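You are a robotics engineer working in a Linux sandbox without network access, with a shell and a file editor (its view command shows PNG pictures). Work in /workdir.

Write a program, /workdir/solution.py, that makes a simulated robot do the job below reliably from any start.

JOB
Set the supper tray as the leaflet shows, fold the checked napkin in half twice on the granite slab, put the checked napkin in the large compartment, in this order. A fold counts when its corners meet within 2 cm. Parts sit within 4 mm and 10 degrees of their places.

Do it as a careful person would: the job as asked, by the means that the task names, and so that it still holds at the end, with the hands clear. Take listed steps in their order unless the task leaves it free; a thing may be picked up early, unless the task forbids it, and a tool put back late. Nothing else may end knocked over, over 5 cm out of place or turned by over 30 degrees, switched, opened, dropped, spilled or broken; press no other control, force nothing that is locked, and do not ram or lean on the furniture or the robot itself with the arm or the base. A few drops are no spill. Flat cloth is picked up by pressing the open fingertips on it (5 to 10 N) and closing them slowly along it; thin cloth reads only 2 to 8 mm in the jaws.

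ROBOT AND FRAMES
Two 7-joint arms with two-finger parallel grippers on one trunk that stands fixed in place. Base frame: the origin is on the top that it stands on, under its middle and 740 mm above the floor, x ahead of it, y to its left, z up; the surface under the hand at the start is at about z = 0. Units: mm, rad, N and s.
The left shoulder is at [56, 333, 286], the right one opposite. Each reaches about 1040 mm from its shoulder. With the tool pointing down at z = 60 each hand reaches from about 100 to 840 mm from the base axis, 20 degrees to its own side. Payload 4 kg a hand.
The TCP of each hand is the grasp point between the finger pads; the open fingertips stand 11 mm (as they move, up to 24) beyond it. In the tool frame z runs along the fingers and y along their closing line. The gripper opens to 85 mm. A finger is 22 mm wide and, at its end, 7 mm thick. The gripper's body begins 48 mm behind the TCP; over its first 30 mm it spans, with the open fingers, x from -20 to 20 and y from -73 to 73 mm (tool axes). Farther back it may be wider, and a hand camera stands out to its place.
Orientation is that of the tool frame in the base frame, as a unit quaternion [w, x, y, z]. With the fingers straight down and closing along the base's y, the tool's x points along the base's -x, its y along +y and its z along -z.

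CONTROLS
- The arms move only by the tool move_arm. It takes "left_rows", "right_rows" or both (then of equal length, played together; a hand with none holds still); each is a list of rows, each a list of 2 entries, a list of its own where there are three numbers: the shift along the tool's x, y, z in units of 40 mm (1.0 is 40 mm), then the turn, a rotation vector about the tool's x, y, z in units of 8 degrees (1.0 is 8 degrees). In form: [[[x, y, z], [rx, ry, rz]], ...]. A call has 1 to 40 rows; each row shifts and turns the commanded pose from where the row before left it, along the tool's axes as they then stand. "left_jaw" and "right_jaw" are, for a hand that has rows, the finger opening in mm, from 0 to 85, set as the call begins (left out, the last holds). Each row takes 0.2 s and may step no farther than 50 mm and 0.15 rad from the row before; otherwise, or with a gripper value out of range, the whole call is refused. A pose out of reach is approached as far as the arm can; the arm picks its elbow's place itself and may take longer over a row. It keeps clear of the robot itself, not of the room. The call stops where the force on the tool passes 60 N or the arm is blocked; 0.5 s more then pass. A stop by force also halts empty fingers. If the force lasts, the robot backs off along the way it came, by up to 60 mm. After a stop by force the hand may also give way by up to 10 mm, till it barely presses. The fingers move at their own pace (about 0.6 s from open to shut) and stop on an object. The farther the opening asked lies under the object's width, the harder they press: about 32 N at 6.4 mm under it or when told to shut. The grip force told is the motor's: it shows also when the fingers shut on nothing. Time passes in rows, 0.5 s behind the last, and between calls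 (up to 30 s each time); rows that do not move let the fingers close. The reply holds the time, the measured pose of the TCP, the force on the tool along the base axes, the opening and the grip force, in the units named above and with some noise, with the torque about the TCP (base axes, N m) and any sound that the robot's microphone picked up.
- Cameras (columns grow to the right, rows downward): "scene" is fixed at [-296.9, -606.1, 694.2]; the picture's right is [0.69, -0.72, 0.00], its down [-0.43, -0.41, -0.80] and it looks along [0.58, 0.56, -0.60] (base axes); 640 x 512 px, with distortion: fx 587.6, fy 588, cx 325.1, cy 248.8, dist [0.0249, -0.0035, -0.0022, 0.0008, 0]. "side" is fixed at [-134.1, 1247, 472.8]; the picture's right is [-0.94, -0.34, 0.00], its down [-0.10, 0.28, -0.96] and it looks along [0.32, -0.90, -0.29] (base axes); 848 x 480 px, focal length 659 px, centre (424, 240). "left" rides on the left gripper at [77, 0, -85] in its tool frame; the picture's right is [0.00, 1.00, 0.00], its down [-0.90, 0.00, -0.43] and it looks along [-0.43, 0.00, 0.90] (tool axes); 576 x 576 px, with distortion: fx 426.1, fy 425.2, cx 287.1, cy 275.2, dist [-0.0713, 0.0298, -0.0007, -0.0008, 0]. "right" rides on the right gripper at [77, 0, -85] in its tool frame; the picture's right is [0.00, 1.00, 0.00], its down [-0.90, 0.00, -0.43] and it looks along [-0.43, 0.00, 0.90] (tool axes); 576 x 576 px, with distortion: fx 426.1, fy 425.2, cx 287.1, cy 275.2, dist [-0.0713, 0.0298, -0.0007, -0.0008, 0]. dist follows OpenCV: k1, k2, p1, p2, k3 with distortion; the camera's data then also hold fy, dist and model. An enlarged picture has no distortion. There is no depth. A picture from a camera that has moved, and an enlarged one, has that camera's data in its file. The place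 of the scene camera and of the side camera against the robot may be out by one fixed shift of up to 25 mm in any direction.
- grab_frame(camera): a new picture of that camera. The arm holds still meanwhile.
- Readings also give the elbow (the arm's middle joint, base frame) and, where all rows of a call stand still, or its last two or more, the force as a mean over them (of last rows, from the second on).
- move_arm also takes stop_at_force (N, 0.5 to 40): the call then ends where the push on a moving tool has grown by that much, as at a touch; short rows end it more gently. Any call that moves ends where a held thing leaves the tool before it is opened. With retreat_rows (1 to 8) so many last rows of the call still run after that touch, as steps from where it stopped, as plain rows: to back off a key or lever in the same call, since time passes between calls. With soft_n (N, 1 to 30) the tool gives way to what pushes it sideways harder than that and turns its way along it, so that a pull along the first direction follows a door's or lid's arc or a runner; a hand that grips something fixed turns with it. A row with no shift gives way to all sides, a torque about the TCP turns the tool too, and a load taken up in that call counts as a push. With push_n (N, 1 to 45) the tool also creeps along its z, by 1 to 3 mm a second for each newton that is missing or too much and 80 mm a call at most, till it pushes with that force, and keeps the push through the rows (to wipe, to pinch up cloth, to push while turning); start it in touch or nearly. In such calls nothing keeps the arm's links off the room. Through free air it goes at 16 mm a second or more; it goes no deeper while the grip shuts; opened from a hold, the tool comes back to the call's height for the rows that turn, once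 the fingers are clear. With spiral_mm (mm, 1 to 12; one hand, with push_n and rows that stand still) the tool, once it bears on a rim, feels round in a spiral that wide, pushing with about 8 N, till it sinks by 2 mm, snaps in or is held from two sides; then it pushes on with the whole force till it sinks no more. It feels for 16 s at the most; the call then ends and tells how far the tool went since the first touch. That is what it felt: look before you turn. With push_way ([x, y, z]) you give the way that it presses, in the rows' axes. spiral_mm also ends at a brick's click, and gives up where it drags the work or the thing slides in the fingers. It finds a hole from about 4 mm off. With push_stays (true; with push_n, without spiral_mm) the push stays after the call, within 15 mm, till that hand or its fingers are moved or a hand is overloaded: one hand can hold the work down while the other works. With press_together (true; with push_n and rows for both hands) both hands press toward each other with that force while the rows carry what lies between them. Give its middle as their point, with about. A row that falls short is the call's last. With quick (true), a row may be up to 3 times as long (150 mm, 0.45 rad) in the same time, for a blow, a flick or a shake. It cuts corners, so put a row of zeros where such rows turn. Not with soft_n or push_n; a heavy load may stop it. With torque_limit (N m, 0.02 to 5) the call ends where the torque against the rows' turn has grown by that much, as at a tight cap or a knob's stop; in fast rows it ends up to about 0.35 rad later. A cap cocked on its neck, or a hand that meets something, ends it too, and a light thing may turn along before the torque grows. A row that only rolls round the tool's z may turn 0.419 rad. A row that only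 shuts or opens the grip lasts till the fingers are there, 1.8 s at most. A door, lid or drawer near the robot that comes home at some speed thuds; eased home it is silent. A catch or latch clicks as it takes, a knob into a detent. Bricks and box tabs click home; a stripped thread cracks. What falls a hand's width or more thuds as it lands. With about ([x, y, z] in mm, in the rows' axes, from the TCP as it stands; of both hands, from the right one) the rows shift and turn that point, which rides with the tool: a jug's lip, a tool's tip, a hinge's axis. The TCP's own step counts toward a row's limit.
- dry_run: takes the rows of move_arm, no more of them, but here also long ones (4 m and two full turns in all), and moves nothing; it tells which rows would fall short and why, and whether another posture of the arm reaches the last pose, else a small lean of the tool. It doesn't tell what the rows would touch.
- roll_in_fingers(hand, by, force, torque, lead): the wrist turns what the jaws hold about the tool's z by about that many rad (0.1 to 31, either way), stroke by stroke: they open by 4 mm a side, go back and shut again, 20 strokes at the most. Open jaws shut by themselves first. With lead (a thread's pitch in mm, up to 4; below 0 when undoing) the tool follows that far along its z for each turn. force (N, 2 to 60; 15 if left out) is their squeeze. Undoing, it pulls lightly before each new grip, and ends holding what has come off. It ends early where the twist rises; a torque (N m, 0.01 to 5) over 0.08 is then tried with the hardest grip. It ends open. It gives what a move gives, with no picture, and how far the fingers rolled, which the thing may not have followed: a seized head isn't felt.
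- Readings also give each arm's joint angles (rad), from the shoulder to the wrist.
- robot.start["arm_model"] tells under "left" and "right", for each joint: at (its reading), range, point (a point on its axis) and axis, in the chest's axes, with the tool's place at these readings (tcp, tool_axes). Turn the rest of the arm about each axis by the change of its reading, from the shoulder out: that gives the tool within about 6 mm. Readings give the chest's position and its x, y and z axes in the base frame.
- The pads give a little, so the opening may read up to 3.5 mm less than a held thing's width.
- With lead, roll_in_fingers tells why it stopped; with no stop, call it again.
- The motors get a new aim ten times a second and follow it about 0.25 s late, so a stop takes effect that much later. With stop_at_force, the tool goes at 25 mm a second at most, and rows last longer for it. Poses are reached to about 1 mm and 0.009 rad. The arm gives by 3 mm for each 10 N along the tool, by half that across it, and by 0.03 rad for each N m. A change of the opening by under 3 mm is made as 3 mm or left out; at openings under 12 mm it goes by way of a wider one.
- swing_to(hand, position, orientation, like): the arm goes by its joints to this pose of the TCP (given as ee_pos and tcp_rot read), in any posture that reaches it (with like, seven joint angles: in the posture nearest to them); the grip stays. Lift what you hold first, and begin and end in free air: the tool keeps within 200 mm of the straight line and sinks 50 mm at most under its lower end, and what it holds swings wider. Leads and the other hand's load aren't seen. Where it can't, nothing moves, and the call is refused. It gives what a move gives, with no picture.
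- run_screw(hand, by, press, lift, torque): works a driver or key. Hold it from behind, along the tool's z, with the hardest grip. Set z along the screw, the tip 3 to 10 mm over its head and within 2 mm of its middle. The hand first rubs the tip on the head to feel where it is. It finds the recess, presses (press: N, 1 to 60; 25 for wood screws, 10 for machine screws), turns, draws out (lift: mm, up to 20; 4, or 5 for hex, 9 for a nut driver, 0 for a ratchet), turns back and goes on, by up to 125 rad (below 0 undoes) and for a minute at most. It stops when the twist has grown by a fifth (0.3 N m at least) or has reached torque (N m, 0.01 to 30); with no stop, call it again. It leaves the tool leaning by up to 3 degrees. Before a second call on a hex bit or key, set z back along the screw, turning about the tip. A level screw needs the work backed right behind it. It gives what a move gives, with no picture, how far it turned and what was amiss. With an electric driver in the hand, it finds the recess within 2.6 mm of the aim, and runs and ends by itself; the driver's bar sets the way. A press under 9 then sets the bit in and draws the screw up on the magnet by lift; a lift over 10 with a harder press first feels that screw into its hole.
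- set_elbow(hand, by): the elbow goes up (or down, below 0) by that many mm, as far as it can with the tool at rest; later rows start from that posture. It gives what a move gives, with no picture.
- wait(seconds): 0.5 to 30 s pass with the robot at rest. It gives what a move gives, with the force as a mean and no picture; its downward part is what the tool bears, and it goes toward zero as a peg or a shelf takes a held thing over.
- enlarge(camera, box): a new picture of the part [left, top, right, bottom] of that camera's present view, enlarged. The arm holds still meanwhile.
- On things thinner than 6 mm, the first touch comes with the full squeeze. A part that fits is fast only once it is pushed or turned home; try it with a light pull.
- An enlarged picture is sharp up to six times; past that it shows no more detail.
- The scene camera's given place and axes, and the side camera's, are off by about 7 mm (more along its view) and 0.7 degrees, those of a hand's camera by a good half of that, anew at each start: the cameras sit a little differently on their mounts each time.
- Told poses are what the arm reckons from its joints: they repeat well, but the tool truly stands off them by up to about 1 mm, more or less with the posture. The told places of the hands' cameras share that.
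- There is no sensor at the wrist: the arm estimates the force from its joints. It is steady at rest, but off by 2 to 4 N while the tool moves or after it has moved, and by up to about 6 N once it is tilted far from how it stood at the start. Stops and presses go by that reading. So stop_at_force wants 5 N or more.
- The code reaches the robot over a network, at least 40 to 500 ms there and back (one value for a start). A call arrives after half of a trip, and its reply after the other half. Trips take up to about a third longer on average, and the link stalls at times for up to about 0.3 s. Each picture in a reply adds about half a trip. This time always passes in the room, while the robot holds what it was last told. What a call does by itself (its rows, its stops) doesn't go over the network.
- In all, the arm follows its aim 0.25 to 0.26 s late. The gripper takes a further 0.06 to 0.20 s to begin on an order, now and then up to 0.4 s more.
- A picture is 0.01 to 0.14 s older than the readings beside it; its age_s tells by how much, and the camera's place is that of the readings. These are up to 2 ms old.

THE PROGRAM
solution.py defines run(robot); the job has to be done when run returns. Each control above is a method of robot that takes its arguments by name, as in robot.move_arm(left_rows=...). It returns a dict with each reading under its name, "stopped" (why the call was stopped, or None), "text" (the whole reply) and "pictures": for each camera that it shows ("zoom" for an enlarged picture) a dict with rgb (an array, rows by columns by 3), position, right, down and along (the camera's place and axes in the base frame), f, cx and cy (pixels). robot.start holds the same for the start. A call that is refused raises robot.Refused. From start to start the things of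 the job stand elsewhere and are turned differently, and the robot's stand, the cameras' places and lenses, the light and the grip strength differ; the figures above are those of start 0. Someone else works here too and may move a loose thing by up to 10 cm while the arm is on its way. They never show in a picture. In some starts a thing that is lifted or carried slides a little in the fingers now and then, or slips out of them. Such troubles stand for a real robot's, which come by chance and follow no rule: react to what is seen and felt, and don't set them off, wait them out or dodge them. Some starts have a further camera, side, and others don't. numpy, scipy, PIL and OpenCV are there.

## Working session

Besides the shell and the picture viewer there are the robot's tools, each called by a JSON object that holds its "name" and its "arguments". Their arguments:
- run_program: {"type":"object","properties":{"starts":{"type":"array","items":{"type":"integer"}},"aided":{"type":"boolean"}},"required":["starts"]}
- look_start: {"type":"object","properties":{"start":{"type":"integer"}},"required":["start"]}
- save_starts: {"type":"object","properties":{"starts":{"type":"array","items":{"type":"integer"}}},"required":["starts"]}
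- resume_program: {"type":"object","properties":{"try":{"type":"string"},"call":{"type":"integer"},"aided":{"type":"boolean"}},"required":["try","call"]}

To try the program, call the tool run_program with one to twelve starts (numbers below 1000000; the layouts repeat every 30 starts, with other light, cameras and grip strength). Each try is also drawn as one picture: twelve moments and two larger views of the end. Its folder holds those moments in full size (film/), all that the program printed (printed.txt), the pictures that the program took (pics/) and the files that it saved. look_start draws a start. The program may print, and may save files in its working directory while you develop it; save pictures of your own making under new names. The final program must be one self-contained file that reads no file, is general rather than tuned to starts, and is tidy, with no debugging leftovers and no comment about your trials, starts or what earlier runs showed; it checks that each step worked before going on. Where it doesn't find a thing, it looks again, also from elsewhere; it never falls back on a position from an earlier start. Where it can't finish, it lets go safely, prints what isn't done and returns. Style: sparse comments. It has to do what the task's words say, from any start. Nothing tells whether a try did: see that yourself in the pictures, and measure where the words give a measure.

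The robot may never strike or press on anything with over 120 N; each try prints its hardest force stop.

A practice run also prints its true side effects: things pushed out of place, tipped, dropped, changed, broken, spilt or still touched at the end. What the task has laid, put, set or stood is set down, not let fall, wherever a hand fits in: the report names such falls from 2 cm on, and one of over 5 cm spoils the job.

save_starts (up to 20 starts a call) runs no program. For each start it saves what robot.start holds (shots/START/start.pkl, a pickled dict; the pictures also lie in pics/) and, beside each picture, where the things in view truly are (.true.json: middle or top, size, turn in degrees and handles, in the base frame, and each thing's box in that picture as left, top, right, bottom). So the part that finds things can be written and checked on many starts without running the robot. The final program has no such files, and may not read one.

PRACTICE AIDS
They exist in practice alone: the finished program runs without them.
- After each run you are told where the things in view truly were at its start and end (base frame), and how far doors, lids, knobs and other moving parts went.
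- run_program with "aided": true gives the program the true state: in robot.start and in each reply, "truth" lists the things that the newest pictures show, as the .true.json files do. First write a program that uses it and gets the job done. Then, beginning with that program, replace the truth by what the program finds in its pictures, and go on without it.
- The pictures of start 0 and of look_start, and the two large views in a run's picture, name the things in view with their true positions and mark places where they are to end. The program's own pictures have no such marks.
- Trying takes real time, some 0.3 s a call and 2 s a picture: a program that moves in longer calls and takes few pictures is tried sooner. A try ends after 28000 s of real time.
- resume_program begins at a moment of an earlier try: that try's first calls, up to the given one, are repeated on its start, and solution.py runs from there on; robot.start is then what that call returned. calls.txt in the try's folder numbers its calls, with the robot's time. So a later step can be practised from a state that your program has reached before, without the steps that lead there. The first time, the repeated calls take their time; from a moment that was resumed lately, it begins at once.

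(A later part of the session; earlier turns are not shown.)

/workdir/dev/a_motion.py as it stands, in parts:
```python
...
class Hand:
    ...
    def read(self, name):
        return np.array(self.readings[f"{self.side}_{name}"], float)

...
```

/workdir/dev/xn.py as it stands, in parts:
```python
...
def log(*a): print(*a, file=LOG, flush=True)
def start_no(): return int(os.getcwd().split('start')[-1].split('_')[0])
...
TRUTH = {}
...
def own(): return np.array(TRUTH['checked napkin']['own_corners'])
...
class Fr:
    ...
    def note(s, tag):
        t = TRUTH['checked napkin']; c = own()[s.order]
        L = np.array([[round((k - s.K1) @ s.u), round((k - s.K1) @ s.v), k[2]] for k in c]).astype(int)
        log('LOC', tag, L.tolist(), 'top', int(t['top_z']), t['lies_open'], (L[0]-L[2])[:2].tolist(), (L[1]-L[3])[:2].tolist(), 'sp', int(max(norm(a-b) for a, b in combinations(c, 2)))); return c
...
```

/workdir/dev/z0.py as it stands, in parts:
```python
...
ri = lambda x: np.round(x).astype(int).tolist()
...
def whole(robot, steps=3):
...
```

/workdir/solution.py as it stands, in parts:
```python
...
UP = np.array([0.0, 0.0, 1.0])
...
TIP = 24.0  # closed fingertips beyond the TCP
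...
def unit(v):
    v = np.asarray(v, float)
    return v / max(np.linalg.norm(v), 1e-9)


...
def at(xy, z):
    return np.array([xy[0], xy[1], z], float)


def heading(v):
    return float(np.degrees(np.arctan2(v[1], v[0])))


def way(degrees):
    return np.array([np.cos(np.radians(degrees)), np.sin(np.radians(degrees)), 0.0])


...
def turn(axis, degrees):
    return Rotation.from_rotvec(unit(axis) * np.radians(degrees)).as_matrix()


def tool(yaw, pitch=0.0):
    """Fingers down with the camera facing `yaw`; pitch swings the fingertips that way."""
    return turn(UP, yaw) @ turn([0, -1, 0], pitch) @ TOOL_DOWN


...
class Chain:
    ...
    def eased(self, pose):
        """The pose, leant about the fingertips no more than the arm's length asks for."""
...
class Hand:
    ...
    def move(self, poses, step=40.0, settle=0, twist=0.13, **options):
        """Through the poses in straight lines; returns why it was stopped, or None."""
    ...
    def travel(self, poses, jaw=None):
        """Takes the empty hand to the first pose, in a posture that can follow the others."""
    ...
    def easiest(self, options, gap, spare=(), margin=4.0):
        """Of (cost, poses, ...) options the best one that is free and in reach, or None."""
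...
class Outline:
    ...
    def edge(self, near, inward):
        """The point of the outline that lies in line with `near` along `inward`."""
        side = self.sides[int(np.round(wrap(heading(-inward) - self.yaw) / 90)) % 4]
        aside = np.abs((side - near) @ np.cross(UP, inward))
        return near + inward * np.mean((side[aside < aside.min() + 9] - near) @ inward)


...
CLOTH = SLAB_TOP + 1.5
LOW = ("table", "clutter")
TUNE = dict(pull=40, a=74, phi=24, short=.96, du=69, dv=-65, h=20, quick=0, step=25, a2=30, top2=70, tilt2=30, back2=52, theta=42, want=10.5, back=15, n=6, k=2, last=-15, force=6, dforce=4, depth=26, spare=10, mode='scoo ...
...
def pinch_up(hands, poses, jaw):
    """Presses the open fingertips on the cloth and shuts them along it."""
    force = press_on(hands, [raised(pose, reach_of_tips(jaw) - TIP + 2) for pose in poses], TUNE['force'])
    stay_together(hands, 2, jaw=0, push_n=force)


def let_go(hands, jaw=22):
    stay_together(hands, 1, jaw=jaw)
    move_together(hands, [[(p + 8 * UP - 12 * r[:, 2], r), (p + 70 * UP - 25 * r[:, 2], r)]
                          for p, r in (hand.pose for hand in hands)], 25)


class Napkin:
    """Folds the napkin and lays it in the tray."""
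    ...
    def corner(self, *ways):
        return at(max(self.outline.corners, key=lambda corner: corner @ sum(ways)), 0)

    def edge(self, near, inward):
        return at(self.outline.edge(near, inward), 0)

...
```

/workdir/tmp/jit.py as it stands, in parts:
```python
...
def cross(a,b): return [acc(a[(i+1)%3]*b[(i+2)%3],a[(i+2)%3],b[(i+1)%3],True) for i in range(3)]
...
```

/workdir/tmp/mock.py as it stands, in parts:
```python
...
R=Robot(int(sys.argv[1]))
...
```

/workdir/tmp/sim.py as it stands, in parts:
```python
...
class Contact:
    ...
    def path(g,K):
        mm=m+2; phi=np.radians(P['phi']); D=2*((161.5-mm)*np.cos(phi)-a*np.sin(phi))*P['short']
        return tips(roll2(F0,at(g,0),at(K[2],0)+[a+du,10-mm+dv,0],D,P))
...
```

```bash
cd /workdir; cat > dev/z4.py <<'E'
TUNE.update(p=0, phi=24, h=20, tilt=38, tend=30, last=-15, n=6, k=2, short=.96, hend=12, pause=0, roll=0, rise=45, jaw=36, eu=-5, ev=0, over=0)
def state(N, tag):
    C = own()[N.order]; u = unit(at(C[3] - C[2], 0)); v = unit(N.ahead - (N.ahead @ u)*u)
    log('LOC', tag, [ri([(c - C[2]) @ u, (c - C[2]) @ v + 323, c[2]]) for c in C[:2]], 'top', int(TRUTH['checked napkin']['top_z']))
def plan_single(self, hand, ahead, aside):
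    T = TUNE
    start, target = self.corner(-aside, -ahead), self.corner(-aside, ahead)
    aside = unit(self.corner(aside, -ahead) - start + self.corner(aside, ahead) - target)
    sign = np.sign(np.cross(ahead, aside)[2]); ahead = sign*np.cross(aside, UP)
    a, phi, h, jaw = T['a'], T['phi'], T['h'], T['jaw']
    grip = self.edge(start + a*aside, ahead) + jaw/2*ahead; m = (grip - start) @ ahead
    end = target + (a + T['eu'])*aside + (T['ev'] - 1 - jaw - m)*ahead - grip
    def far(f): return 2*((end @ ahead)/2*np.cos(np.radians(f)) + (T['p'] - a)*np.sin(np.radians(f)))
    n = lambda f: way(heading(ahead) + sign*f)
    rise, tilt = T['rise'], T['tilt']
    marks = [(0*UP, 50, 0, 0, 0), (0*UP, 0, 0, 0, 0), (0.3*rise*n(0), .6*rise, .3*T['k']*phi, .6*min(tilt, 38), 0), (.9*rise*n(phi/2), rise, .7*T['k']*phi, min(tilt, 38), 0), (far(phi)*T['short']*n(phi), h + 10, T['k']*phi, tilt, T['roll'])]
    for s in np.arange(1, T['n'] + 1)/T['n']:
        f = phi*(1 - s)
        marks.append((far(f)*(T['short'] + s*(1 - T['short']))*n(f) + s*(end - far(0)*ahead), h if s < 1 else min(h, T['hend']), T['k']*f + s*T['last'], min(tilt, T['tend'] + 45*(1 - s)), T['roll']))
    if T['over']:
        d, z, y, t, r = marks[-1]; marks[-1:] = [(d - T['over']*aside, z, y - T['over']/4, t, r), marks[-1]]
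    def pose(d, z, yaw, t, r, flip):
        f = heading(ahead) + sign*yaw; R = turn(way(f + 90), t) @ tool(f + flip); R = turn(way(f), -sign*r) @ R
        return hand.chain.eased((at(grip + d, CLOTH + z) - TIP*R[:, 2], R))
    paths = [[pose(*mk, flip) for mk in marks] for flip in (90, -90)]
    best = hand.easiest([(0.2*(path[0][1][:, 0] @ aside > 0), path) for path in paths], 36, LOW)
    if best: log('LOC tilts', [int(np.degrees(np.arccos(-p[1][2, 2]))) for p in best[1][3:]])
    return best and [(hand, best[1])]
def carry(N, plans, **options):
    (H, path), = plans
    H.travel(path, jaw=TUNE['jaw']); pinch_up([H], path[1:2], TUNE['jaw']); N.note('shut', [H])
    H.move(path[2:5], **options); state(N, 'peeled')
    if TUNE['pause']:
        for p in path[5:]: H.move([p], **options)
    else: H.move(path[5:], **options)
    state(N, 'swung'); let_go([H])
Napkin.plan_single = plan_single; Napkin.carry_over = carry
def run(robot):
    v = V[(start_no()//30) % 12]; TUNE.update(v); log('LOC variant', v)
    if TRUTH0(robot)[1] < -700 and not TUNE.get('flfr'): TUNE['ahead'] = 1
    whole(robot, 1)
def TRUTH0(robot): return next(x['top'] for x in robot.start['truth'] if x['name'] == 'granite slab')
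E
cat > dev/v1.py <<'E'
V = [{}, dict(p=50, phi=26), dict(p=74, phi=30), dict(p=100, phi=30), dict(p=140, phi=35), dict(h=10), dict(p=74, phi=30, h=10), dict(tilt=55, tend=50, h=14),
     dict(p=74, phi=30, tilt=55, tend=50, h=14), dict(p=100, phi=36, h=14), dict(p=50, phi=26, h=14, tilt=50, tend=45), dict(p=120, phi=28, h=25)]
E
cat > tmp/build5.sh <<'E'
#!/bin/bash
cd /workdir; cat dev/[a-g]_*.py dev/xn.py dev/xp.py dev/z0.py $(for f in "$@"; do echo dev/$f.py; done) > solution.py
E
bash tmp/build5.sh z4 v1; for i in 0 4 7 8 10; do s=$((10081+30*i)); python tmp/mock.py $s >/dev/null 2>tmp/err.txt; tail -2 tmp/err.txt; grep -h -E 'LOC (var|tilts|trouble)' tmp/mk_start$s/log.txt; done
```

```text
LOC variant {}
LOC tilts [38, 38, 37, 37, 37, 38, 37, 29]
LOC variant {'p': 140, 'phi': 35}
LOC tilts [37, 38, 37, 37, 37, 38, 37, 29]
LOC variant {'tilt': 55, 'tend': 50, 'h': 14}
LOC tilts [38, 55, 55, 55, 55, 55, 54, 45]
LOC variant {'p': 74, 'phi': 30, 'tilt': 55, 'tend': 50, 'h': 14}
LOC trouble the napkin is out of reach
LOC variant {'p': 50, 'phi': 26, 'h': 14, 'tilt': 50, 'tend': 45}
LOC tilts [37, 50, 50, 50, 50, 50, 49, 38]
```

```bash
cd /workdir; sed -i 's/dict(p=74, phi=30, tilt=55, tend=50, h=14)/dict(p=74, phi=30, tilt=47, tend=45, h=14)/' dev/v1.py; bash tmp/build5.sh z4 v1; cat > tmp/chk.sh <<'E'
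#!/bin/bash
cd /workdir; for s in "$@"; do ( python tmp/mock.py $s >/dev/null 2>tmp/err_$s.txt; echo "$s $(grep -h -E 'LOC (tilts|trouble)' tmp/mk_start$s/log.txt | cut -c5- | tr '\n' ' ') $(tail -1 tmp/err_$s.txt)"; rm -rf tmp/mk_start$s tmp/err_$s.txt ) & while [ $(jobs -r | wc -l) -ge 2 ]; do sleep 0.2; done; done; wait
E
bash tmp/chk.sh $(for i in 1 2 3 5 6 8 9 11; do echo $((10081+30*i)); done)
```

```text
10141 tilts [37, 38, 37, 37, 37, 37, 37, 29]  
10111 tilts [37, 38, 37, 38, 37, 38, 37, 29]  
10231 tilts [38, 38, 37, 37, 37, 38, 37, 29]  
10171 tilts [37, 38, 37, 37, 37, 38, 37, 29]  
10321 tilts [37, 47, 46, 46, 46, 46, 46, 38]  
10261 tilts [37, 38, 37, 37, 37, 38, 37, 29]  
10411 tilts [37, 38, 37, 37, 37, 37, 37, 29]  
10351 tilts [37, 38, 37, 37, 37, 38, 37, 29]  
```

{"name": "run_program", "arguments": {"starts": [10081,10111,10141,10171,10201,10231,10261,10291,10321,10351,10381,10411], "aided": true}}

```text
start 10081: the program ran to its end; ended at 52 s after 22 calls; force stops 0; side effects: none; picture: runs/043_start10081/film.png
truly, at the start (base frame, mm): soup cup middle [119.0, -215.0, 34.0], turned -61.0 degrees; soup cup cover middle [304.0, -238.0, 17.0], turned -103.0 degrees; salt pot middle [503.0, -54.0, 27.0], turned 155.0 degrees; pepper pot middle [505.0, -152.0, 27.0], turned -71.0 degrees; relish dish middle [434.0, -202.0, 16.0], turned -82.0 degrees; beech soup spoon middle [233.0, -122.0, 7.0], turned -121.0 degrees; checked napkin middle [371.0, -806.0, 8.0], its own corners [[209.0, -634.0, 9.0], [202.0, -958.0, 9.0], [525.0, -972.0, 9.0], [532.0, -648.0, 9.0]], 100% lying open; granite slab top [371.0, -806.0, 8.0], turned -91.0 degrees; large compartment top [301.0, -404.0, 6.0], turned -91.0 degrees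; empanada middle [422.0, 59.0, 23.0], turned -88.0 degrees; empanada middle [340.0, 60.0, 23.0], turned -97.0 degrees; walnut board middle [340.0, 60.0, 6.0], turned -91.0 degrees; empanada middle [258.0, 61.0, 23.0], turned -86.0 degrees; supper tray middle [357.0, -435.0, 9.0], turned -91.0 degrees; leaflet middle [646.0, -390.0, 133.0], turned -91.0 degrees; white pizza box inner wall middle [352.0, 198.0, 2.0], turned to 0.0 degrees (shut 90.0, open 0.0)
truly, at the end (base frame, mm): soup cup middle [119.0, -215.0, 34.0], turned -61.0 degrees; soup cup cover middle [304.0, -238.0, 17.0], turned -103.0 degrees; salt pot middle [503.0, -54.0, 27.0], turned 155.0 degrees; pepper pot middle [505.0, -152.0, 27.0], turned -71.0 degrees; relish dish middle [434.0, -202.0, 16.0], turned -82.0 degrees; beech soup spoon middle [233.0, -122.0, 7.0], turned -121.0 degrees; checked napkin middle [363.0, -743.0, 11.0], its own corners [[195.0, -658.0, 9.0], [212.0, -660.0, 14.0], [508.0, -759.0, 10.0], [518.0, -659.0, 9.0]], 52% lying open; granite slab top [371.0, -806.0, 8.0], turned -91.0 degrees; large compartment top [301.0, -404.0, 6.0], turned -91.0 degrees
truly, parts that move: white pizza box inner wall turns from 90 (shut) to 0 (open) degrees: 0 at the start, 0 to 0 on the way, 0 at the end

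start 10111: the program ran to its end; ended at 63 s after 22 calls; force stops 0; side effects: none; picture: runs/043_start10111/film.png
truly, at the start (base frame, mm): soup cup middle [119.0, -215.0, 34.0], turned -61.0 degrees; soup cup cover middle [304.0, -238.0, 17.0], turned -103.0 degrees; salt pot middle [503.0, -54.0, 27.0], turned 155.0 degrees; pepper pot middle [505.0, -152.0, 27.0], turned -71.0 degrees; relish dish middle [434.0, -202.0, 16.0], turned -82.0 degrees; beech soup spoon middle [233.0, -122.0, 7.0], turned -121.0 degrees; checked napkin middle [371.0, -806.0, 8.0], its own corners [[209.0, -634.0, 9.0], [202.0, -958.0, 9.0], [525.0, -972.0, 9.0], [532.0, -648.0, 9.0]], 100% lying open; granite slab top [371.0, -806.0, 8.0], turned -91.0 degrees; large compartment top [301.0, -404.0, 6.0], turned -91.0 degrees; supper tray middle [357.0, -435.0, 9.0], turned -91.0 degrees; leaflet middle [646.0, -390.0, 133.0], turned -91.0 degrees; empanada middle [422.0, 59.0, 23.0], turned -88.0 degrees; empanada middle [340.0, 60.0, 23.0], turned -97.0 degrees; walnut board middle [340.0, 60.0, 6.0], turned -91.0 degrees; empanada middle [258.0, 61.0, 23.0], turned -86.0 degrees; white pizza box right front ear middle [468.0, 249.0, 2.0], turned to -0.0 degrees (shut 90.0, open 0.0)
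truly, at the end (base frame, mm): soup cup middle [119.0, -215.0, 34.0], turned -61.0 degrees; soup cup cover middle [304.0, -238.0, 17.0], turned -103.0 degrees; salt pot middle [503.0, -54.0, 27.0], turned 155.0 degrees; pepper pot middle [505.0, -152.0, 27.0], turned -71.0 degrees; relish dish middle [434.0, -202.0, 16.0], turned -82.0 degrees; beech soup spoon middle [233.0, -122.0, 7.0], turned -121.0 degrees; checked napkin middle [363.0, -740.0, 12.0], its own corners [[196.0, -659.0, 9.0], [210.0, -659.0, 15.0], [521.0, -718.0, 10.0], [519.0, -659.0, 9.0]], 51% lying open; granite slab top [371.0, -806.0, 8.0], turned -91.0 degrees; large compartment top [301.0, -404.0, 6.0], turned -91.0 degrees
truly, parts that move: white pizza box right front ear turns from 90 (shut) to 0 (open) degrees: -0 at the start, -0 to -0 on the way, -0 at the end; white pizza box left back ear turns from 90 (shut) to 0 (open) degrees: 0 at the start, 0 to 0 on the way, 0 at the end; white pizza box back wall turns from 90 (shut) to 0 (open) degrees: -0 at the start, -0 to -0 on the way, -0 at the end

start 10141: the program ran to its end; ended at 59 s after 24 calls; force stops 0; side effects: none; picture: runs/043_start10141/film.png
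truly, at the start (base frame, mm): soup cup middle [119.0, -215.0, 34.0], turned -61.0 degrees; soup cup cover middle [304.0, -238.0, 17.0], turned -103.0 degrees; salt pot middle [503.0, -54.0, 27.0], turned 155.0 degrees; pepper pot middle [505.0, -152.0, 27.0], turned -71.0 degrees; relish dish middle [434.0, -202.0, 16.0], turned -82.0 degrees; beech soup spoon middle [233.0, -122.0, 7.0], turned -121.0 degrees; checked napkin middle [371.0, -806.0, 8.0], its own corners [[209.0, -634.0, 9.0], [202.0, -958.0, 9.0], [525.0, -972.0, 9.0], [532.0, -648.0, 9.0]], 100% lying open; granite slab top [371.0, -806.0, 8.0], turned -91.0 degrees; large compartment top [301.0, -404.0, 6.0], turned -91.0 degrees; empanada middle [422.0, 59.0, 23.0], turned -88.0 degrees; supper tray middle [357.0, -435.0, 9.0], turned -91.0 degrees; empanada middle [340.0, 60.0, 23.0], turned -97.0 degrees; walnut board middle [340.0, 60.0, 6.0], turned -91.0 degrees; leaflet middle [646.0, -390.0, 133.0], turned -91.0 degrees; empanada middle [258.0, 61.0, 23.0], turned -86.0 degrees; white pizza box inner wall middle [352.0, 198.0, 2.0], turned to 0.0 degrees (shut 90.0, open 0.0)
truly, at the end (base frame, mm): soup cup middle [119.0, -215.0, 34.0], turned -61.0 degrees; soup cup cover middle [304.0, -238.0, 17.0], turned -103.0 degrees; salt pot middle [503.0, -54.0, 27.0], turned 155.0 degrees; pepper pot middle [505.0, -152.0, 27.0], turned -71.0 degrees; relish dish middle [434.0, -202.0, 16.0], turned -82.0 degrees; beech soup spoon middle [233.0, -122.0, 7.0], turned -121.0 degrees; checked napkin middle [364.0, -737.0, 10.0], its own corners [[194.0, -659.0, 9.0], [210.0, -657.0, 12.0], [521.0, -664.0, 9.0], [517.0, -658.0, 9.0]], 53% lying open; granite slab top [371.0, -806.0,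 8.0], turned -91.0 degrees; large compartment top [301.0, -404.0, 6.0], turned -91.0 degrees
truly, parts that move: white pizza box inner wall turns from 90 (shut) to 0 (open) degrees: 0 at the start, 0 to 0 on the way, 0 at the end; white pizza box lid flap turns from 90 (shut) to 0 (open) degrees: 0 at the start, 0 to 0 on the way, 0 at the end; white pizza box left lid wing turns from 90 (shut) to 0 (open) degrees: 0 at the start, 0 to 0 on the way, 0 at the end; white pizza box lid turns from 90 (shut) to 0 (open) degrees: 0 at the start, 0 to 0 on the way, 0 at the end; white pizza box back wall turns from 90 (shut) to 0 (open) degrees: -0 at the start, -0 to -0 on the way, -0 at the end; white pizza box left back ear turns from 90 (shut) to 0 (open) degrees: 0 at the start, 0 to 0 on the way, 0 at the end

start 10171: the program ran to its end; ended at 59 s after 22 calls; force stops 0; side effects: none; picture: runs/043_start10171/film.png
truly, at the start (base frame, mm): soup cup middle [119.0, -215.0, 34.0], turned -61.0 degrees; soup cup cover middle [304.0, -238.0, 17.0], turned -103.0 degrees; salt pot middle [503.0, -54.0, 27.0], turned 155.0 degrees; pepper pot middle [505.0, -152.0, 27.0], turned -71.0 degrees; relish dish middle [434.0, -202.0, 16.0], turned -82.0 degrees; beech soup spoon middle [233.0, -122.0, 7.0], turned -121.0 degrees; checked napkin middle [371.0, -806.0, 8.0], its own corners [[209.0, -634.0, 9.0], [202.0, -958.0, 9.0], [525.0, -972.0, 9.0], [532.0, -648.0, 9.0]], 100% lying open; granite slab top [371.0, -806.0, 8.0], turned -91.0 degrees; large compartment top [301.0, -404.0, 6.0], turned -91.0 degrees; supper tray middle [357.0, -435.0, 9.0], turned -91.0 degrees; leaflet middle [646.0, -390.0, 133.0], turned -91.0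 degrees; empanada middle [422.0, 59.0, 23.0], turned -88.0 degrees; empanada middle [340.0, 60.0, 23.0], turned -97.0 degrees; walnut board middle [340.0, 60.0, 6.0], turned -91.0 degrees; empanada middle [258.0, 61.0, 23.0], turned -86.0 degrees; white pizza box right front ear middle [468.0, 249.0, 2.0], turned to -0.0 degrees (shut 90.0, open 0.0)
truly, at the end (base frame, mm): soup cup middle [119.0, -215.0, 34.0], turned -61.0 degrees; soup cup cover middle [304.0, -238.0, 17.0], turned -103.0 degrees; salt pot middle [503.0, -54.0, 27.0], turned 155.0 degrees; pepper pot middle [505.0, -152.0, 27.0], turned -71.0 degrees; relish dish middle [434.0, -202.0, 16.0], turned -82.0 degrees; beech soup spoon middle [233.0, -122.0, 7.0], turned -121.0 degrees; checked napkin middle [364.0, -738.0, 12.0], its own corners [[197.0, -655.0, 9.0], [211.0, -656.0, 12.0], [521.0, -716.0, 10.0], [520.0, -658.0, 9.0]], 51% lying open; granite slab top [371.0, -806.0, 8.0], turned -91.0 degrees; large compartment top [301.0, -404.0, 6.0], turned -91.0 degrees
truly, parts that move: white pizza box right front ear turns from 90 (shut) to 0 (open) degrees: -0 at the start, -0 to -0 on the way, -0 at the end; white pizza box lid flap turns from 90 (shut) to 0 (open) degrees: 0 at the start, 0 to 0 on the way, 0 at the end; white pizza box lid turns from 90 (shut) to 0 (open) degrees: 0 at the start, 0 to 0 on the way, 0 at the end; white pizza box right lid wing turns from 90 (shut) to 0 (open) degrees: 0 at the start, 0 to 0 on the way, 0 at the end; white pizza box back wall turns from 90 (shut) to 0 (open) degrees: -0 at the start, -0 to -0 on the way, -0 at the end

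start 10201: the program ran to its end; ended at 57 s after 22 calls; force stops 0; side effects: none; picture: runs/043_start10201/film.png
truly, at the start (base frame, mm): soup cup middle [119.0, -215.0, 34.0], turned -61.0 degrees; soup cup cover middle [304.0, -238.0, 17.0], turned -103.0 degrees; salt pot middle [503.0, -54.0, 27.0], turned 155.0 degrees; pepper pot middle [505.0, -152.0, 27.0], turned -71.0 degrees; relish dish middle [434.0, -202.0, 16.0], turned -82.0 degrees; beech soup spoon middle [233.0, -122.0, 7.0], turned -121.0 degrees; checked napkin middle [371.0, -806.0, 8.0], its own corners [[209.0, -634.0, 9.0], [202.0, -958.0, 9.0], [525.0, -972.0, 9.0], [532.0, -648.0, 9.0]], 100% lying open; granite slab top [371.0, -806.0, 8.0], turned -91.0 degrees; large compartment top [301.0, -404.0, 6.0], turned -91.0 degrees; supper tray middle [357.0, -435.0, 9.0], turned -91.0 degrees; leaflet middle [646.0, -390.0, 133.0], turned -91.0 degrees; empanada middle [422.0, 59.0, 23.0], turned -88.0 degrees; empanada middle [340.0, 60.0, 23.0], turned -97.0 degrees; walnut board middle [340.0, 60.0, 6.0], turned -91.0 degrees; empanada middle [258.0, 61.0, 23.0], turned -86.0 degrees
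truly, at the end (base frame, mm): soup cup middle [119.0, -215.0, 34.0], turned -61.0 degrees; soup cup cover middle [304.0, -238.0, 17.0], turned -103.0 degrees; salt pot middle [503.0, -54.0, 27.0], turned 155.0 degrees; pepper pot middle [505.0, -152.0, 27.0], turned -71.0 degrees; relish dish middle [434.0, -202.0, 16.0], turned -82.0 degrees; beech soup spoon middle [233.0, -122.0, 7.0], turned -121.0 degrees; checked napkin middle [365.0, -735.0, 10.0], its own corners [[195.0, -658.0, 9.0], [215.0, -651.0, 12.0], [523.0, -658.0, 10.0], [518.0, -658.0, 9.0]], 53% lying open; granite slab top [371.0, -806.0, 8.0], turned -91.0 degrees; large compartment top [301.0, -404.0, 6.0], turned -91.0 degrees
truly, parts that move: white pizza box lid flap turns from 90 (shut) to 0 (open) degrees: 0 at the start, 0 to 0 on the way, 0 at the end; white pizza box left lid wing turns from 90 (shut) to 0 (open) degrees: 0 at the start, 0 to 0 on the way, 0 at the end; white pizza box lid turns from 90 (shut) to 0 (open) degrees: 0 at the start, 0 to 0 on the way, 0 at the end; white pizza box back wall turns from 90 (shut) to 0 (open) degrees: -0 at the start, -0 to -0 on the way, -0 at the end; white pizza box left back ear turns from 90 (shut) to 0 (open) degrees: 0 at the start, 0 to 0 on the way, 0 at the end

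start 10231: the program ran to its end; ended at 67 s after 26 calls; force stops 0; side effects: none; picture: runs/043_start10231/film.png
truly, at the start (base frame, mm): soup cup middle [119.0, -215.0, 34.0], turned -61.0 degrees; soup cup cover middle [304.0, -238.0, 17.0], turned -103.0 degrees; salt pot middle [503.0, -54.0, 27.0], turned 155.0 degrees; pepper pot middle [505.0, -152.0, 27.0], turned -71.0 degrees; relish dish middle [434.0, -202.0, 16.0], turned -82.0 degrees; beech soup spoon middle [233.0, -122.0, 7.0], turned -121.0 degrees; checked napkin middle [371.0, -806.0, 8.0], its own corners [[209.0, -634.0, 9.0], [202.0, -958.0, 9.0], [525.0, -972.0, 9.0], [532.0, -648.0, 9.0]], 100% lying open; granite slab top [371.0, -806.0, 8.0], turned -91.0 degrees; large compartment top [301.0, -404.0, 6.0], turned -91.0 degrees; supper tray middle [357.0, -435.0, 9.0], turned -91.0 degrees; empanada middle [422.0, 59.0, 23.0], turned -88.0 degrees; empanada middle [340.0, 60.0, 23.0], turned -97.0 degrees; walnut board middle [340.0, 60.0, 6.0], turned -91.0 degrees; empanada middle [258.0, 61.0, 23.0], turned -86.0 degrees; leaflet middle [646.0, -390.0, 133.0], turned -91.0 degrees; white pizza box inner wall middle [352.0, 198.0, 2.0], turned to 0.0 degrees (shut 90.0, open 0.0)
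truly, at the end (base frame, mm): soup cup middle [119.0, -215.0, 34.0], turned -61.0 degrees; soup cup cover middle [304.0, -238.0, 17.0], turned -103.0 degrees; salt pot middle [503.0, -54.0, 27.0], turned 155.0 degrees; pepper pot middle [505.0, -152.0, 27.0], turned -71.0 degrees; relish dish middle [434.0, -202.0, 16.0], turned -82.0 degrees; beech soup spoon middle [233.0, -122.0, 7.0], turned -121.0 degrees; checked napkin middle [363.0, -742.0, 12.0], its own corners [[197.0, -654.0, 9.0], [210.0, -661.0, 21.0], [494.0, -784.0, 9.0], [521.0, -657.0, 9.0]], 52% lying open; granite slab top [371.0, -806.0, 8.0], turned -91.0 degrees; large compartment top [301.0, -404.0, 6.0], turned -91.0 degrees
truly, parts that move: white pizza box inner wall turns from 90 (shut) to 0 (open) degrees: 0 at the start, 0 to 0 on the way, 0 at the end

start 10261: the program ran to its end; ended at 61 s after 22 calls; force stops 0; side effects: none; picture: runs/043_start10261/film.png
truly, at the start (base frame, mm): soup cup middle [119.0, -215.0, 34.0], turned -61.0 degrees; soup cup cover middle [304.0, -238.0, 17.0], turned -103.0 degrees; salt pot middle [503.0, -54.0, 27.0], turned 155.0 degrees; pepper pot middle [505.0, -152.0, 27.0], turned -71.0 degrees; relish dish middle [434.0, -202.0, 16.0], turned -82.0 degrees; beech soup spoon middle [233.0, -122.0, 7.0], turned -121.0 degrees; checked napkin middle [371.0, -806.0, 8.0], its own corners [[209.0, -634.0, 9.0], [202.0, -958.0, 9.0], [525.0, -972.0, 9.0], [532.0, -648.0, 9.0]], 100% lying open; granite slab top [371.0, -806.0, 8.0], turned -91.0 degrees; large compartment top [301.0, -404.0, 6.0], turned -91.0 degrees; empanada middle [422.0, 59.0, 23.0], turned -88.0 degrees; empanada middle [340.0,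 60.0, 23.0], turned -97.0 degrees; supper tray middle [357.0, -435.0, 9.0], turned -91.0 degrees; walnut board middle [340.0, 60.0, 6.0], turned -91.0 degrees; empanada middle [258.0, 61.0, 23.0], turned -86.0 degrees; leaflet middle [646.0, -390.0, 133.0], turned -91.0 degrees; white pizza box inner wall middle [352.0, 198.0, 2.0], turned to 0.0 degrees (shut 90.0, open 0.0)
truly, at the end (base frame, mm): soup cup middle [119.0, -215.0, 34.0], turned -61.0 degrees; soup cup cover middle [304.0, -238.0, 17.0], turned -103.0 degrees; salt pot middle [503.0, -54.0, 27.0], turned 155.0 degrees; pepper pot middle [505.0, -152.0, 27.0], turned -71.0 degrees; relish dish middle [434.0, -202.0, 16.0], turned -82.0 degrees; beech soup spoon middle [233.0, -122.0, 7.0], turned -121.0 degrees; checked napkin middle [364.0, -737.0, 10.0], its own corners [[195.0, -657.0, 9.0], [209.0, -657.0, 11.0], [522.0, -664.0, 9.0], [518.0, -659.0, 9.0]], 53% lying open; granite slab top [371.0, -806.0, 8.0], turned -91.0 degrees; large compartment top [301.0, -404.0, 6.0], turned -91.0 degrees
truly, parts that move: white pizza box inner wall turns from 90 (shut) to 0 (open) degrees: 0 at the start, 0 to 0 on the way, 0 at the end

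start 10291: the program ran to its end; ended at 59 s after 22 calls; force stops 0; side effects: none; picture: runs/043_start10291/film.png
truly, at the start (base frame, mm): soup cup middle [119.0, -215.0, 34.0], turned -61.0 degrees; soup cup cover middle [304.0, -238.0, 17.0], turned -103.0 degrees; salt pot middle [503.0, -54.0, 27.0], turned 155.0 degrees; pepper pot middle [505.0, -152.0, 27.0], turned -71.0 degrees; relish dish middle [434.0, -202.0, 16.0], turned -82.0 degrees; beech soup spoon middle [233.0, -122.0, 7.0], turned -121.0 degrees; checked napkin middle [371.0, -806.0, 8.0], its own corners [[209.0, -634.0, 9.0], [202.0, -958.0, 9.0], [525.0, -972.0, 9.0], [532.0, -648.0, 9.0]], 100% lying open; granite slab top [371.0, -806.0, 8.0], turned -91.0 degrees; large compartment top [301.0, -404.0, 6.0], turned -91.0 degrees; supper tray middle [357.0, -435.0, 9.0], turned -91.0 degrees; empanada middle [422.0, 59.0, 23.0], turned -88.0 degrees; empanada middle [340.0, 60.0, 23.0], turned -97.0 degrees; leaflet middle [646.0, -390.0, 133.0], turned -91.0 degrees; walnut board middle [340.0, 60.0, 6.0], turned -91.0 degrees; empanada middle [258.0, 61.0, 23.0], turned -86.0 degrees; white pizza box inner wall middle [352.0, 198.0, 2.0], turned to 0.0 degrees (shut 90.0, open 0.0)
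truly, at the end (base frame, mm): soup cup middle [119.0, -215.0, 34.0], turned -61.0 degrees; soup cup cover middle [304.0, -238.0, 17.0], turned -103.0 degrees; salt pot middle [503.0, -54.0, 27.0], turned 155.0 degrees; pepper pot middle [505.0, -152.0, 27.0], turned -71.0 degrees; relish dish middle [434.0, -202.0, 16.0], turned -82.0 degrees; beech soup spoon middle [233.0, -122.0, 7.0], turned -121.0 degrees; checked napkin middle [363.0, -741.0, 12.0], its own corners [[194.0, -655.0, 9.0], [210.0, -661.0, 10.0], [509.0, -722.0, 10.0], [517.0, -658.0, 9.0]], 53% lying open; granite slab top [371.0, -806.0, 8.0], turned -91.0 degrees; large compartment top [301.0, -404.0, 6.0], turned -91.0 degrees
truly, parts that move: white pizza box inner wall turns from 90 (shut) to 0 (open) degrees: 0 at the start, 0 to 0 on the way, 0 at the end; white pizza box lid flap turns from 90 (shut) to 0 (open) degrees: 0 at the start, 0 to 0 on the way, 0 at the end; white pizza box left lid wing turns from 90 (shut) to 0 (open) degrees: 0 at the start, 0 to 0 on the way, 0 at the end; white pizza box lid turns from 90 (shut) to 0 (open) degrees: 0 at the start, 0 to 0 on the way, 0 at the end; white pizza box right lid wing turns from 90 (shut) to 0 (open) degrees: 0 at the start, 0 to 0 on the way, 0 at the end; white pizza box left back ear turns from 90 (shut) to 0 (open) degrees: 0 at the start, 0 to 0 on the way, 0 at the end

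start 10321: the program ran to its end; ended at 58 s after 22 calls; force stops 0; side effects: none; picture: runs/043_start10321/film.png
truly, at the start (base frame, mm): soup cup middle [119.0, -215.0, 34.0], turned -61.0 degrees; soup cup cover middle [304.0, -238.0, 17.0], turned -103.0 degrees; salt pot middle [503.0, -54.0, 27.0], turned 155.0 degrees; pepper pot middle [505.0, -152.0, 27.0], turned -71.0 degrees; relish dish middle [434.0, -202.0, 16.0], turned -82.0 degrees; beech soup spoon middle [233.0, -122.0, 7.0], turned -121.0 degrees; checked napkin middle [371.0, -806.0, 8.0], its own corners [[209.0, -634.0, 9.0], [202.0, -958.0, 9.0], [525.0, -972.0, 9.0], [532.0, -648.0, 9.0]], 100% lying open; granite slab top [371.0, -806.0, 8.0], turned -91.0 degrees; large compartment top [301.0, -404.0, 6.0], turned -91.0 degrees; supper tray middle [357.0, -435.0, 9.0], turned -91.0 degrees; empanada middle [422.0, 59.0, 23.0], turned -88.0 degrees; leaflet middle [646.0, -390.0, 133.0], turned -91.0 degrees; empanada middle [340.0, 60.0, 23.0], turned -97.0 degrees; walnut board middle [340.0, 60.0, 6.0], turned -91.0 degrees; empanada middle [258.0, 61.0, 23.0], turned -86.0 degrees
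truly, at the end (base frame, mm): soup cup middle [119.0, -215.0, 34.0], turned -61.0 degrees; soup cup cover middle [304.0, -238.0, 17.0], turned -103.0 degrees; salt pot middle [503.0, -54.0, 27.0], turned 155.0 degrees; pepper pot middle [505.0, -152.0, 27.0], turned -71.0 degrees; relish dish middle [434.0, -202.0, 16.0], turned -82.0 degrees; beech soup spoon middle [233.0, -122.0, 7.0], turned -121.0 degrees; checked napkin middle [363.0, -741.0, 12.0], its own corners [[196.0, -657.0, 9.0], [210.0, -660.0, 13.0], [520.0, -728.0, 10.0], [519.0, -659.0, 9.0]], 51% lying open; granite slab top [371.0, -806.0, 8.0], turned -91.0 degrees; large compartment top [301.0, -404.0, 6.0], turned -91.0 degrees
truly, parts that move: white pizza box lid flap turns from 90 (shut) to 0 (open) degrees: 0 at the start, 0 to 0 on the way, 0 at the end; white pizza box left lid wing turns from 90 (shut) to 0 (open) degrees: 0 at the start, 0 to 0 on the way, 0 at the end; white pizza box lid turns from 90 (shut) to 0 (open) degrees: 0 at the start, 0 to 0 on the way, 0 at the end; white pizza box right lid wing turns from 90 (shut) to 0 (open) degrees: 0 at the start, 0 to 0 on the way, 0 at the end; white pizza box back wall turns from 90 (shut) to 0 (open) degrees: -0 at the start, -0 to -0 on the way, -0 at the end

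start 10351: the program ran to its end; ended at 53 s after 22 calls; force stops 0; side effects: none; picture: runs/043_start10351/film.png
truly, at the start (base frame, mm): soup cup middle [119.0, -215.0, 34.0], turned -61.0 degrees; soup cup cover middle [304.0, -238.0, 17.0], turned -103.0 degrees; salt pot middle [503.0, -54.0, 27.0], turned 155.0 degrees; pepper pot middle [505.0, -152.0, 27.0], turned -71.0 degrees; relish dish middle [434.0, -202.0, 16.0], turned -82.0 degrees; beech soup spoon middle [233.0, -122.0, 7.0], turned -121.0 degrees; checked napkin middle [371.0, -806.0, 8.0], its own corners [[209.0, -634.0, 9.0], [202.0, -958.0, 9.0], [525.0, -972.0, 9.0], [532.0, -648.0, 9.0]], 100% lying open; granite slab top [371.0, -806.0, 8.0], turned -91.0 degrees; large compartment top [301.0, -404.0, 6.0], turned -91.0 degrees; empanada middle [422.0, 59.0, 23.0], turned -88.0 degrees; supper tray middle [357.0, -435.0, 9.0], turned -91.0 degrees; leaflet middle [646.0, -390.0, 133.0], turned -91.0 degrees; empanada middle [340.0, 60.0, 23.0], turned -97.0 degrees; walnut board middle [340.0, 60.0, 6.0], turned -91.0 degrees; white pizza box right front ear middle [468.0, 249.0, 2.0], turned to -0.0 degrees (shut 90.0, open 0.0); empanada middle [258.0, 61.0, 23.0], turned -86.0 degrees
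truly, at the end (base frame, mm): soup cup middle [119.0, -215.0, 34.0], turned -61.0 degrees; soup cup cover middle [304.0, -238.0, 17.0], turned -103.0 degrees; salt pot middle [503.0, -54.0, 27.0], turned 155.0 degrees; pepper pot middle [505.0, -152.0, 27.0], turned -71.0 degrees; relish dish middle [434.0, -202.0, 16.0], turned -82.0 degrees; beech soup spoon middle [233.0, -122.0, 7.0], turned -121.0 degrees; checked napkin middle [364.0, -736.0, 10.0], its own corners [[195.0, -657.0, 9.0], [210.0, -656.0, 11.0], [521.0, -661.0, 9.0], [518.0, -659.0, 9.0]], 53% lying open; granite slab top [371.0, -806.0, 8.0], turned -91.0 degrees; large compartment top [301.0, -404.0, 6.0], turned -91.0 degrees
truly, parts that move: white pizza box right front ear turns from 90 (shut) to 0 (open) degrees: -0 at the start, -0 to -0 on the way, -0 at the end; white pizza box lid flap turns from 90 (shut) to 0 (open) degrees: 0 at the start, 0 to 0 on the way, 0 at the end; white pizza box left lid wing turns from 90 (shut) to 0 (open) degrees: 0 at the start, 0 to 0 on the way, 0 at the end; white pizza box lid turns from 90 (shut) to 0 (open) degrees: 0 at the start, 0 to 0 on the way, 0 at the end; white pizza box left back ear turns from 90 (shut) to 0 (open) degrees: 0 at the start, 0 to 0 on the way, 0 at the end; white pizza box back wall turns from 90 (shut) to 0 (open) degrees: -0 at the start, -0 to -0 on the way, -0 at the end

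start 10381: the program ran to its end; ended at 58 s after 22 calls; force stops 0; side effects: none; picture: runs/043_start10381/film.png
truly, at the start (base frame, mm): soup cup middle [119.0, -215.0, 34.0], turned -61.0 degrees; soup cup cover middle [304.0, -238.0, 17.0], turned -103.0 degrees; salt pot middle [503.0, -54.0, 27.0], turned 155.0 degrees; pepper pot middle [505.0, -152.0, 27.0], turned -71.0 degrees; relish dish middle [434.0, -202.0, 16.0], turned -82.0 degrees; beech soup spoon middle [233.0, -122.0, 7.0], turned -121.0 degrees; checked napkin middle [371.0, -806.0, 8.0], its own corners [[209.0, -634.0, 9.0], [202.0, -958.0, 9.0], [525.0, -972.0, 9.0], [532.0, -648.0, 9.0]], 100% lying open; granite slab top [371.0, -806.0, 8.0], turned -91.0 degrees; large compartment top [301.0, -404.0, 6.0], turned -91.0 degrees; empanada middle [422.0, 59.0, 23.0], turned -88.0 degrees; supper tray middle [357.0, -435.0, 9.0], turned -91.0 degrees; leaflet middle [646.0, -390.0, 133.0], turned -91.0 degrees; empanada middle [340.0, 60.0, 23.0], turned -97.0 degrees; walnut board middle [340.0, 60.0, 6.0], turned -91.0 degrees; empanada middle [258.0, 61.0, 23.0], turned -86.0 degrees; white pizza box inner wall middle [352.0, 198.0, 2.0], turned to 0.0 degrees (shut 90.0, open 0.0)
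truly, at the end (base frame, mm): soup cup middle [119.0, -215.0, 34.0], turned -61.0 degrees; soup cup cover middle [304.0, -238.0, 17.0], turned -103.0 degrees; salt pot middle [503.0, -54.0, 27.0], turned 155.0 degrees; pepper pot middle [505.0, -152.0, 27.0], turned -71.0 degrees; relish dish middle [434.0, -202.0, 16.0], turned -82.0 degrees; beech soup spoon middle [233.0, -122.0, 7.0], turned -121.0 degrees; checked napkin middle [365.0, -737.0, 10.0], its own corners [[196.0, -656.0, 9.0], [208.0, -660.0, 11.0], [522.0, -663.0, 9.0], [520.0, -658.0, 9.0]], 53% lying open; granite slab top [371.0, -806.0, 8.0], turned -91.0 degrees; large compartment top [301.0, -404.0, 6.0], turned -91.0 degrees
truly, parts that move: white pizza box inner wall turns from 90 (shut) to 0 (open) degrees: 0 at the start, 0 to 0 on the way, 0 at the end; white pizza box lid flap turns from 90 (shut) to 0 (open) degrees: 0 at the start, 0 to 0 on the way, 0 at the end; white pizza box left lid wing turns from 90 (shut) to 0 (open) degrees: 0 at the start, 0 to 0 on the way, 0 at the end; white pizza box lid turns from 90 (shut) to 0 (open) degrees: 0 at the start, 0 to 0 on the way, 0 at the end; white pizza box right lid wing turns from 90 (shut) to 0 (open) degrees: 0 at the start, 0 to 0 on the way, 0 at the end; white pizza box back wall turns from 90 (shut) to 0 (open) degrees: -0 at the start, -0 to -0 on the way, -0 at the end

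start 10411: the program ran to its end; ended at 58 s after 22 calls; force stops 0; side effects: none; picture: runs/043_start10411/film.png
truly, at the start (base frame, mm): soup cup middle [119.0, -215.0, 34.0], turned -61.0 degrees; soup cup cover middle [304.0, -238.0, 17.0], turned -103.0 degrees; salt pot middle [503.0, -54.0, 27.0], turned 155.0 degrees; pepper pot middle [505.0, -152.0, 27.0], turned -71.0 degrees; relish dish middle [434.0, -202.0, 16.0], turned -82.0 degrees; beech soup spoon middle [233.0, -122.0, 7.0], turned -121.0 degrees; checked napkin middle [371.0, -806.0, 8.0], its own corners [[209.0, -634.0, 9.0], [202.0, -958.0, 9.0], [525.0, -972.0, 9.0], [532.0, -648.0, 9.0]], 100% lying open; granite slab top [371.0, -806.0, 8.0], turned -91.0 degrees; large compartment top [301.0, -404.0, 6.0], turned -91.0 degrees; leaflet middle [646.0, -390.0, 133.0], turned -91.0 degrees; supper tray middle [357.0, -435.0, 9.0], turned -91.0 degrees; empanada middle [422.0, 59.0, 23.0], turned -88.0 degrees; empanada middle [340.0, 60.0, 23.0], turned -97.0 degrees; walnut board middle [340.0, 60.0, 6.0], turned -91.0 degrees; empanada middle [258.0, 61.0, 23.0], turned -86.0 degrees; white pizza box inner wall middle [352.0, 198.0, 2.0], turned to 0.0 degrees (shut 90.0, open 0.0)
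truly, at the end (base frame, mm): soup cup middle [119.0, -215.0, 34.0], turned -61.0 degrees; soup cup cover middle [304.0, -238.0, 17.0], turned -103.0 degrees; salt pot middle [503.0, -54.0, 27.0], turned 155.0 degrees; pepper pot middle [505.0, -152.0, 27.0], turned -71.0 degrees; relish dish middle [434.0, -202.0, 16.0], turned -82.0 degrees; beech soup spoon middle [233.0, -122.0, 7.0], turned -121.0 degrees; checked napkin middle [368.0, -734.0, 13.0], its own corners [[196.0, -657.0, 9.0], [242.0, -668.0, 10.0], [521.0, -671.0, 10.0], [519.0, -659.0, 9.0]], 49% lying open; granite slab top [371.0, -806.0, 8.0], turned -91.0 degrees; large compartment top [301.0, -404.0, 6.0], turned -91.0 degrees
truly, parts that move: white pizza box inner wall turns from 90 (shut) to 0 (open) degrees: 0 at the start, 0 to 0 on the way, 0 at the end; white pizza box lid flap turns from 90 (shut) to 0 (open) degrees: 0 at the start, 0 to 0 on the way, 0 at the end; white pizza box left lid wing turns from 90 (shut) to 0 (open) degrees: 0 at the start, 0 to 0 on the way, 0 at the end; white pizza box lid turns from 90 (shut) to 0 (open) degrees: 0 at the start, 0 to 0 on the way, 0 at the end; white pizza box right lid wing turns from 90 (shut) to 0 (open) degrees: 0 at the start, 0 to 0 on the way, 0 at the end; white pizza box back wall turns from 90 (shut) to 0 (open) degrees: -0 at the start, -0 to -0 on the way, -0 at the end
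```

```bash
cd /workdir; cat > tmp/r1.sh <<'E'
#!/bin/bash
cd /workdir; for d in runs/$1_*; do echo "${d##*start} $(grep -h -E "^LOC (variant|${2:-peeled|one|trouble})" $d/log.txt | cut -c5-200 | sed "s/, /,/g;s/'//g;s/variant //;s/: /:/g" | tr '\n' '|')"; grep -h -A12 Traceback $d/printed.txt; done
E
bash tmp/r1.sh 043; python tmp/tagm.py 043 6 250 one
```

```text
10081 {}|peeled [[-7,25,25],[224,227,47]] top 49|one  1-3 [-100,-7] 2-4 [-2,17] top 30 |
10111 {p:50,phi:26}|peeled [[7,25,22],[203,250,48]] top 49|one  1-3 [-59,5] 2-4 [0,14] top 30 |
10141 {p:74,phi:30}|peeled [[-12,24,20],[177,268,47]] top 49|one  1-3 [-6,4] 2-4 [2,16] top 24 |
10171 {p:100,phi:30}|peeled [[2,24,20],[166,279,47]] top 48|one  1-3 [-58,2] 2-4 [-1,14] top 30 |
10201 {p:140,phi:35}|peeled [[-27,36,14],[119,308,46]] top 48|one  1-3 [0,5] 2-4 [7,20] top 25 |
10231 {h:10}|peeled [[2,9,25],[219,229,44]] top 44|one  1-3 [-127,-21] 2-4 [-7,13] top 32 |
10261 {p:74,phi:30,h:10}|peeled [[-11,21,22],[176,267,43]] top 43|one  1-3 [-5,4] 2-4 [0,14] top 24 |
10291 {tilt:55,tend:50,h:14}|peeled [[21,4,13],[207,242,43]] top 43|one  1-3 [-64,-7] 2-4 [-6,16] top 30 |
10321 {p:74,phi:30,tilt:47,tend:45,h:14}|peeled [[19,5,17],[177,260,49]] top 49|one  1-3 [-69,3] 2-4 [-3,14] top 33 |
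10351 {p:100,phi:36,h:14}|peeled [[2,1,15],[141,275,45]] top 45|one  1-3 [-2,3] 2-4 [1,15] top 25 |
10381 {p:50,phi:26,h:14,tilt:50,tend:45}|peeled [[-17,33,20],[205,253,36]] top 39|one  1-3 [-5,2] 2-4 [-4,12] top 24 |
10411 {p:120,phi:28,h:25}|peeled [[16,51,14],[170,304,50]] top 53|one  1-3 [-12,2] 2-4 [-10,46] top 44 |
```

View /workdir/tmp/m1.png

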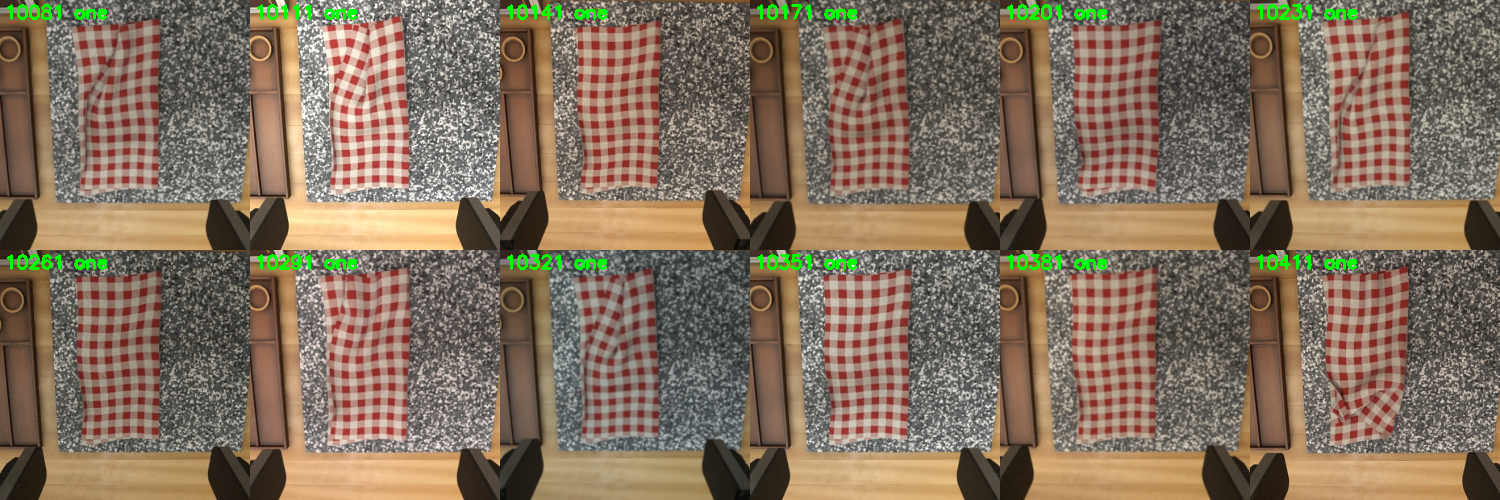

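```bash
cd /workdir; python - <<'E'
s=open('dev/z4.py').read()
s=s.replace("    H.travel(path, jaw=TUNE['jaw']);", "    for x in H.robot.start['truth']: TRUTH.setdefault(x['name'], x)\n    C = own(); v = N.ahead; o = sorted(range(4), key=lambda i: C[i] @ v); w = unit(at(path[1][0] - C.mean(0), 0)); w = unit(w - (w @ v)*v)\n    N.order = sorted(o[:2], key=lambda i: -C[i] @ w) + sorted(o[2:], key=lambda i: -C[i] @ w); N.vw = np.array([v, -w])\n    H.travel(path, jaw=TUNE['jaw']);")
s=s.replace("eu=-5","eu=-12")
open('dev/z4.py','w').write(s)
E
cat > dev/v1.py <<'E'
D = lambda p, phi, h, **k: dict(p=p, phi=phi, h=h, **k)
V = [D(100, 36, 14), D(100, 36, 10), D(120, 38, 14), D(120, 38, 10), D(140, 40, 14), D(140, 40, 10), D(161, 45, 14), D(140, 35, 12), D(120, 36, 12, a=84), D(120, 36, 12, n=18), D(120, 36, 12, k=1.3), D(120, 36, 12, last=0)]
E
bash tmp/build5.sh z4 v1; bash tmp/chk.sh $(for i in 0 2 5 6 8 10 11; do echo $((10441+30*i)); done)
```

```text
10441 tilts [37, 38, 37, 37, 37, 38, 37, 29]  
10501 tilts [38, 38, 38, 38, 37, 38, 37, 29]  
10591 trouble the napkin is out of reach  
10621 trouble the napkin is out of reach  
10681 tilts [37, 38, 37, 37, 37, 38, 37, 29]  
10741 tilts [37, 37, 38, 37, 37, 38, 37, 29]  
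10771 tilts [37, 37, 38, 38, 37, 37, 37, 29]  
```

```bash
cd /workdir; sed -i 's/D(140, 40, 14), D(140, 40, 10), D(161, 45, 14)/D(140, 40, 14, k=1.5), D(140, 40, 10, k=1.7), D(161, 45, 14, k=1.3)/' dev/v1.py; bash tmp/build5.sh z4 v1; bash tmp/chk.sh $(for i in 4 5 6; do echo $((10441+30*i)); done)
```

```text
10591 trouble the napkin is out of reach  
10561 tilts [37, 38, 37, 37, 37, 38, 37, 29]  
10621 trouble the napkin is out of reach  
```

```bash
cd /workdir; DBG=1 python tmp/mock.py 10621 >/dev/null 2>&1; grep dbg tmp/mk_start10621/log.txt | tail -2 | cut -c1-300; DBG=1 python tmp/mock.py 10591 >/dev/null 2>&1; grep dbg tmp/mk_start10591/log.txt | tail -2 | cut -c1-300
```

```text
LOC dbg right clear [288, 288, 229, 174, -21, -1, 20, 13, 13, 16, 34] strain [0.09, 0.17, 0.17, 0.17, 0.34, 0.34, 0.34, 0.34, 0.34, 0.38, 0.65] [ 276. -954.   84.]
LOC dbg right clear [288, 288, 220, 167, -21, -1, 26, 13, 13, 16, 34] strain [0.09, 0.17, 0.17, 0.69, 1.25, 1.25, 1.25, 1.25, 1.25, 1.25, 1.25] [ 276. -954.   84.]
LOC dbg right clear [288, 288, 229, 159, -2, 8, 34, 19, 19, 20, 32] strain [0.09, 0.17, 0.17, 0.17, 0.34, 0.34, 0.34, 0.34, 0.34, 0.35, 0.65] [ 276. -954.   84.]
LOC dbg right clear [288, 288, 218, 159, -2, 8, 34, 19, 19, 20, 32] strain [0.09, 0.17, 0.18, 0.71, 1.1, 1.1, 1.1, 1.1, 1.1, 1.1, 1.1] [ 276. -954.   84.]
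```

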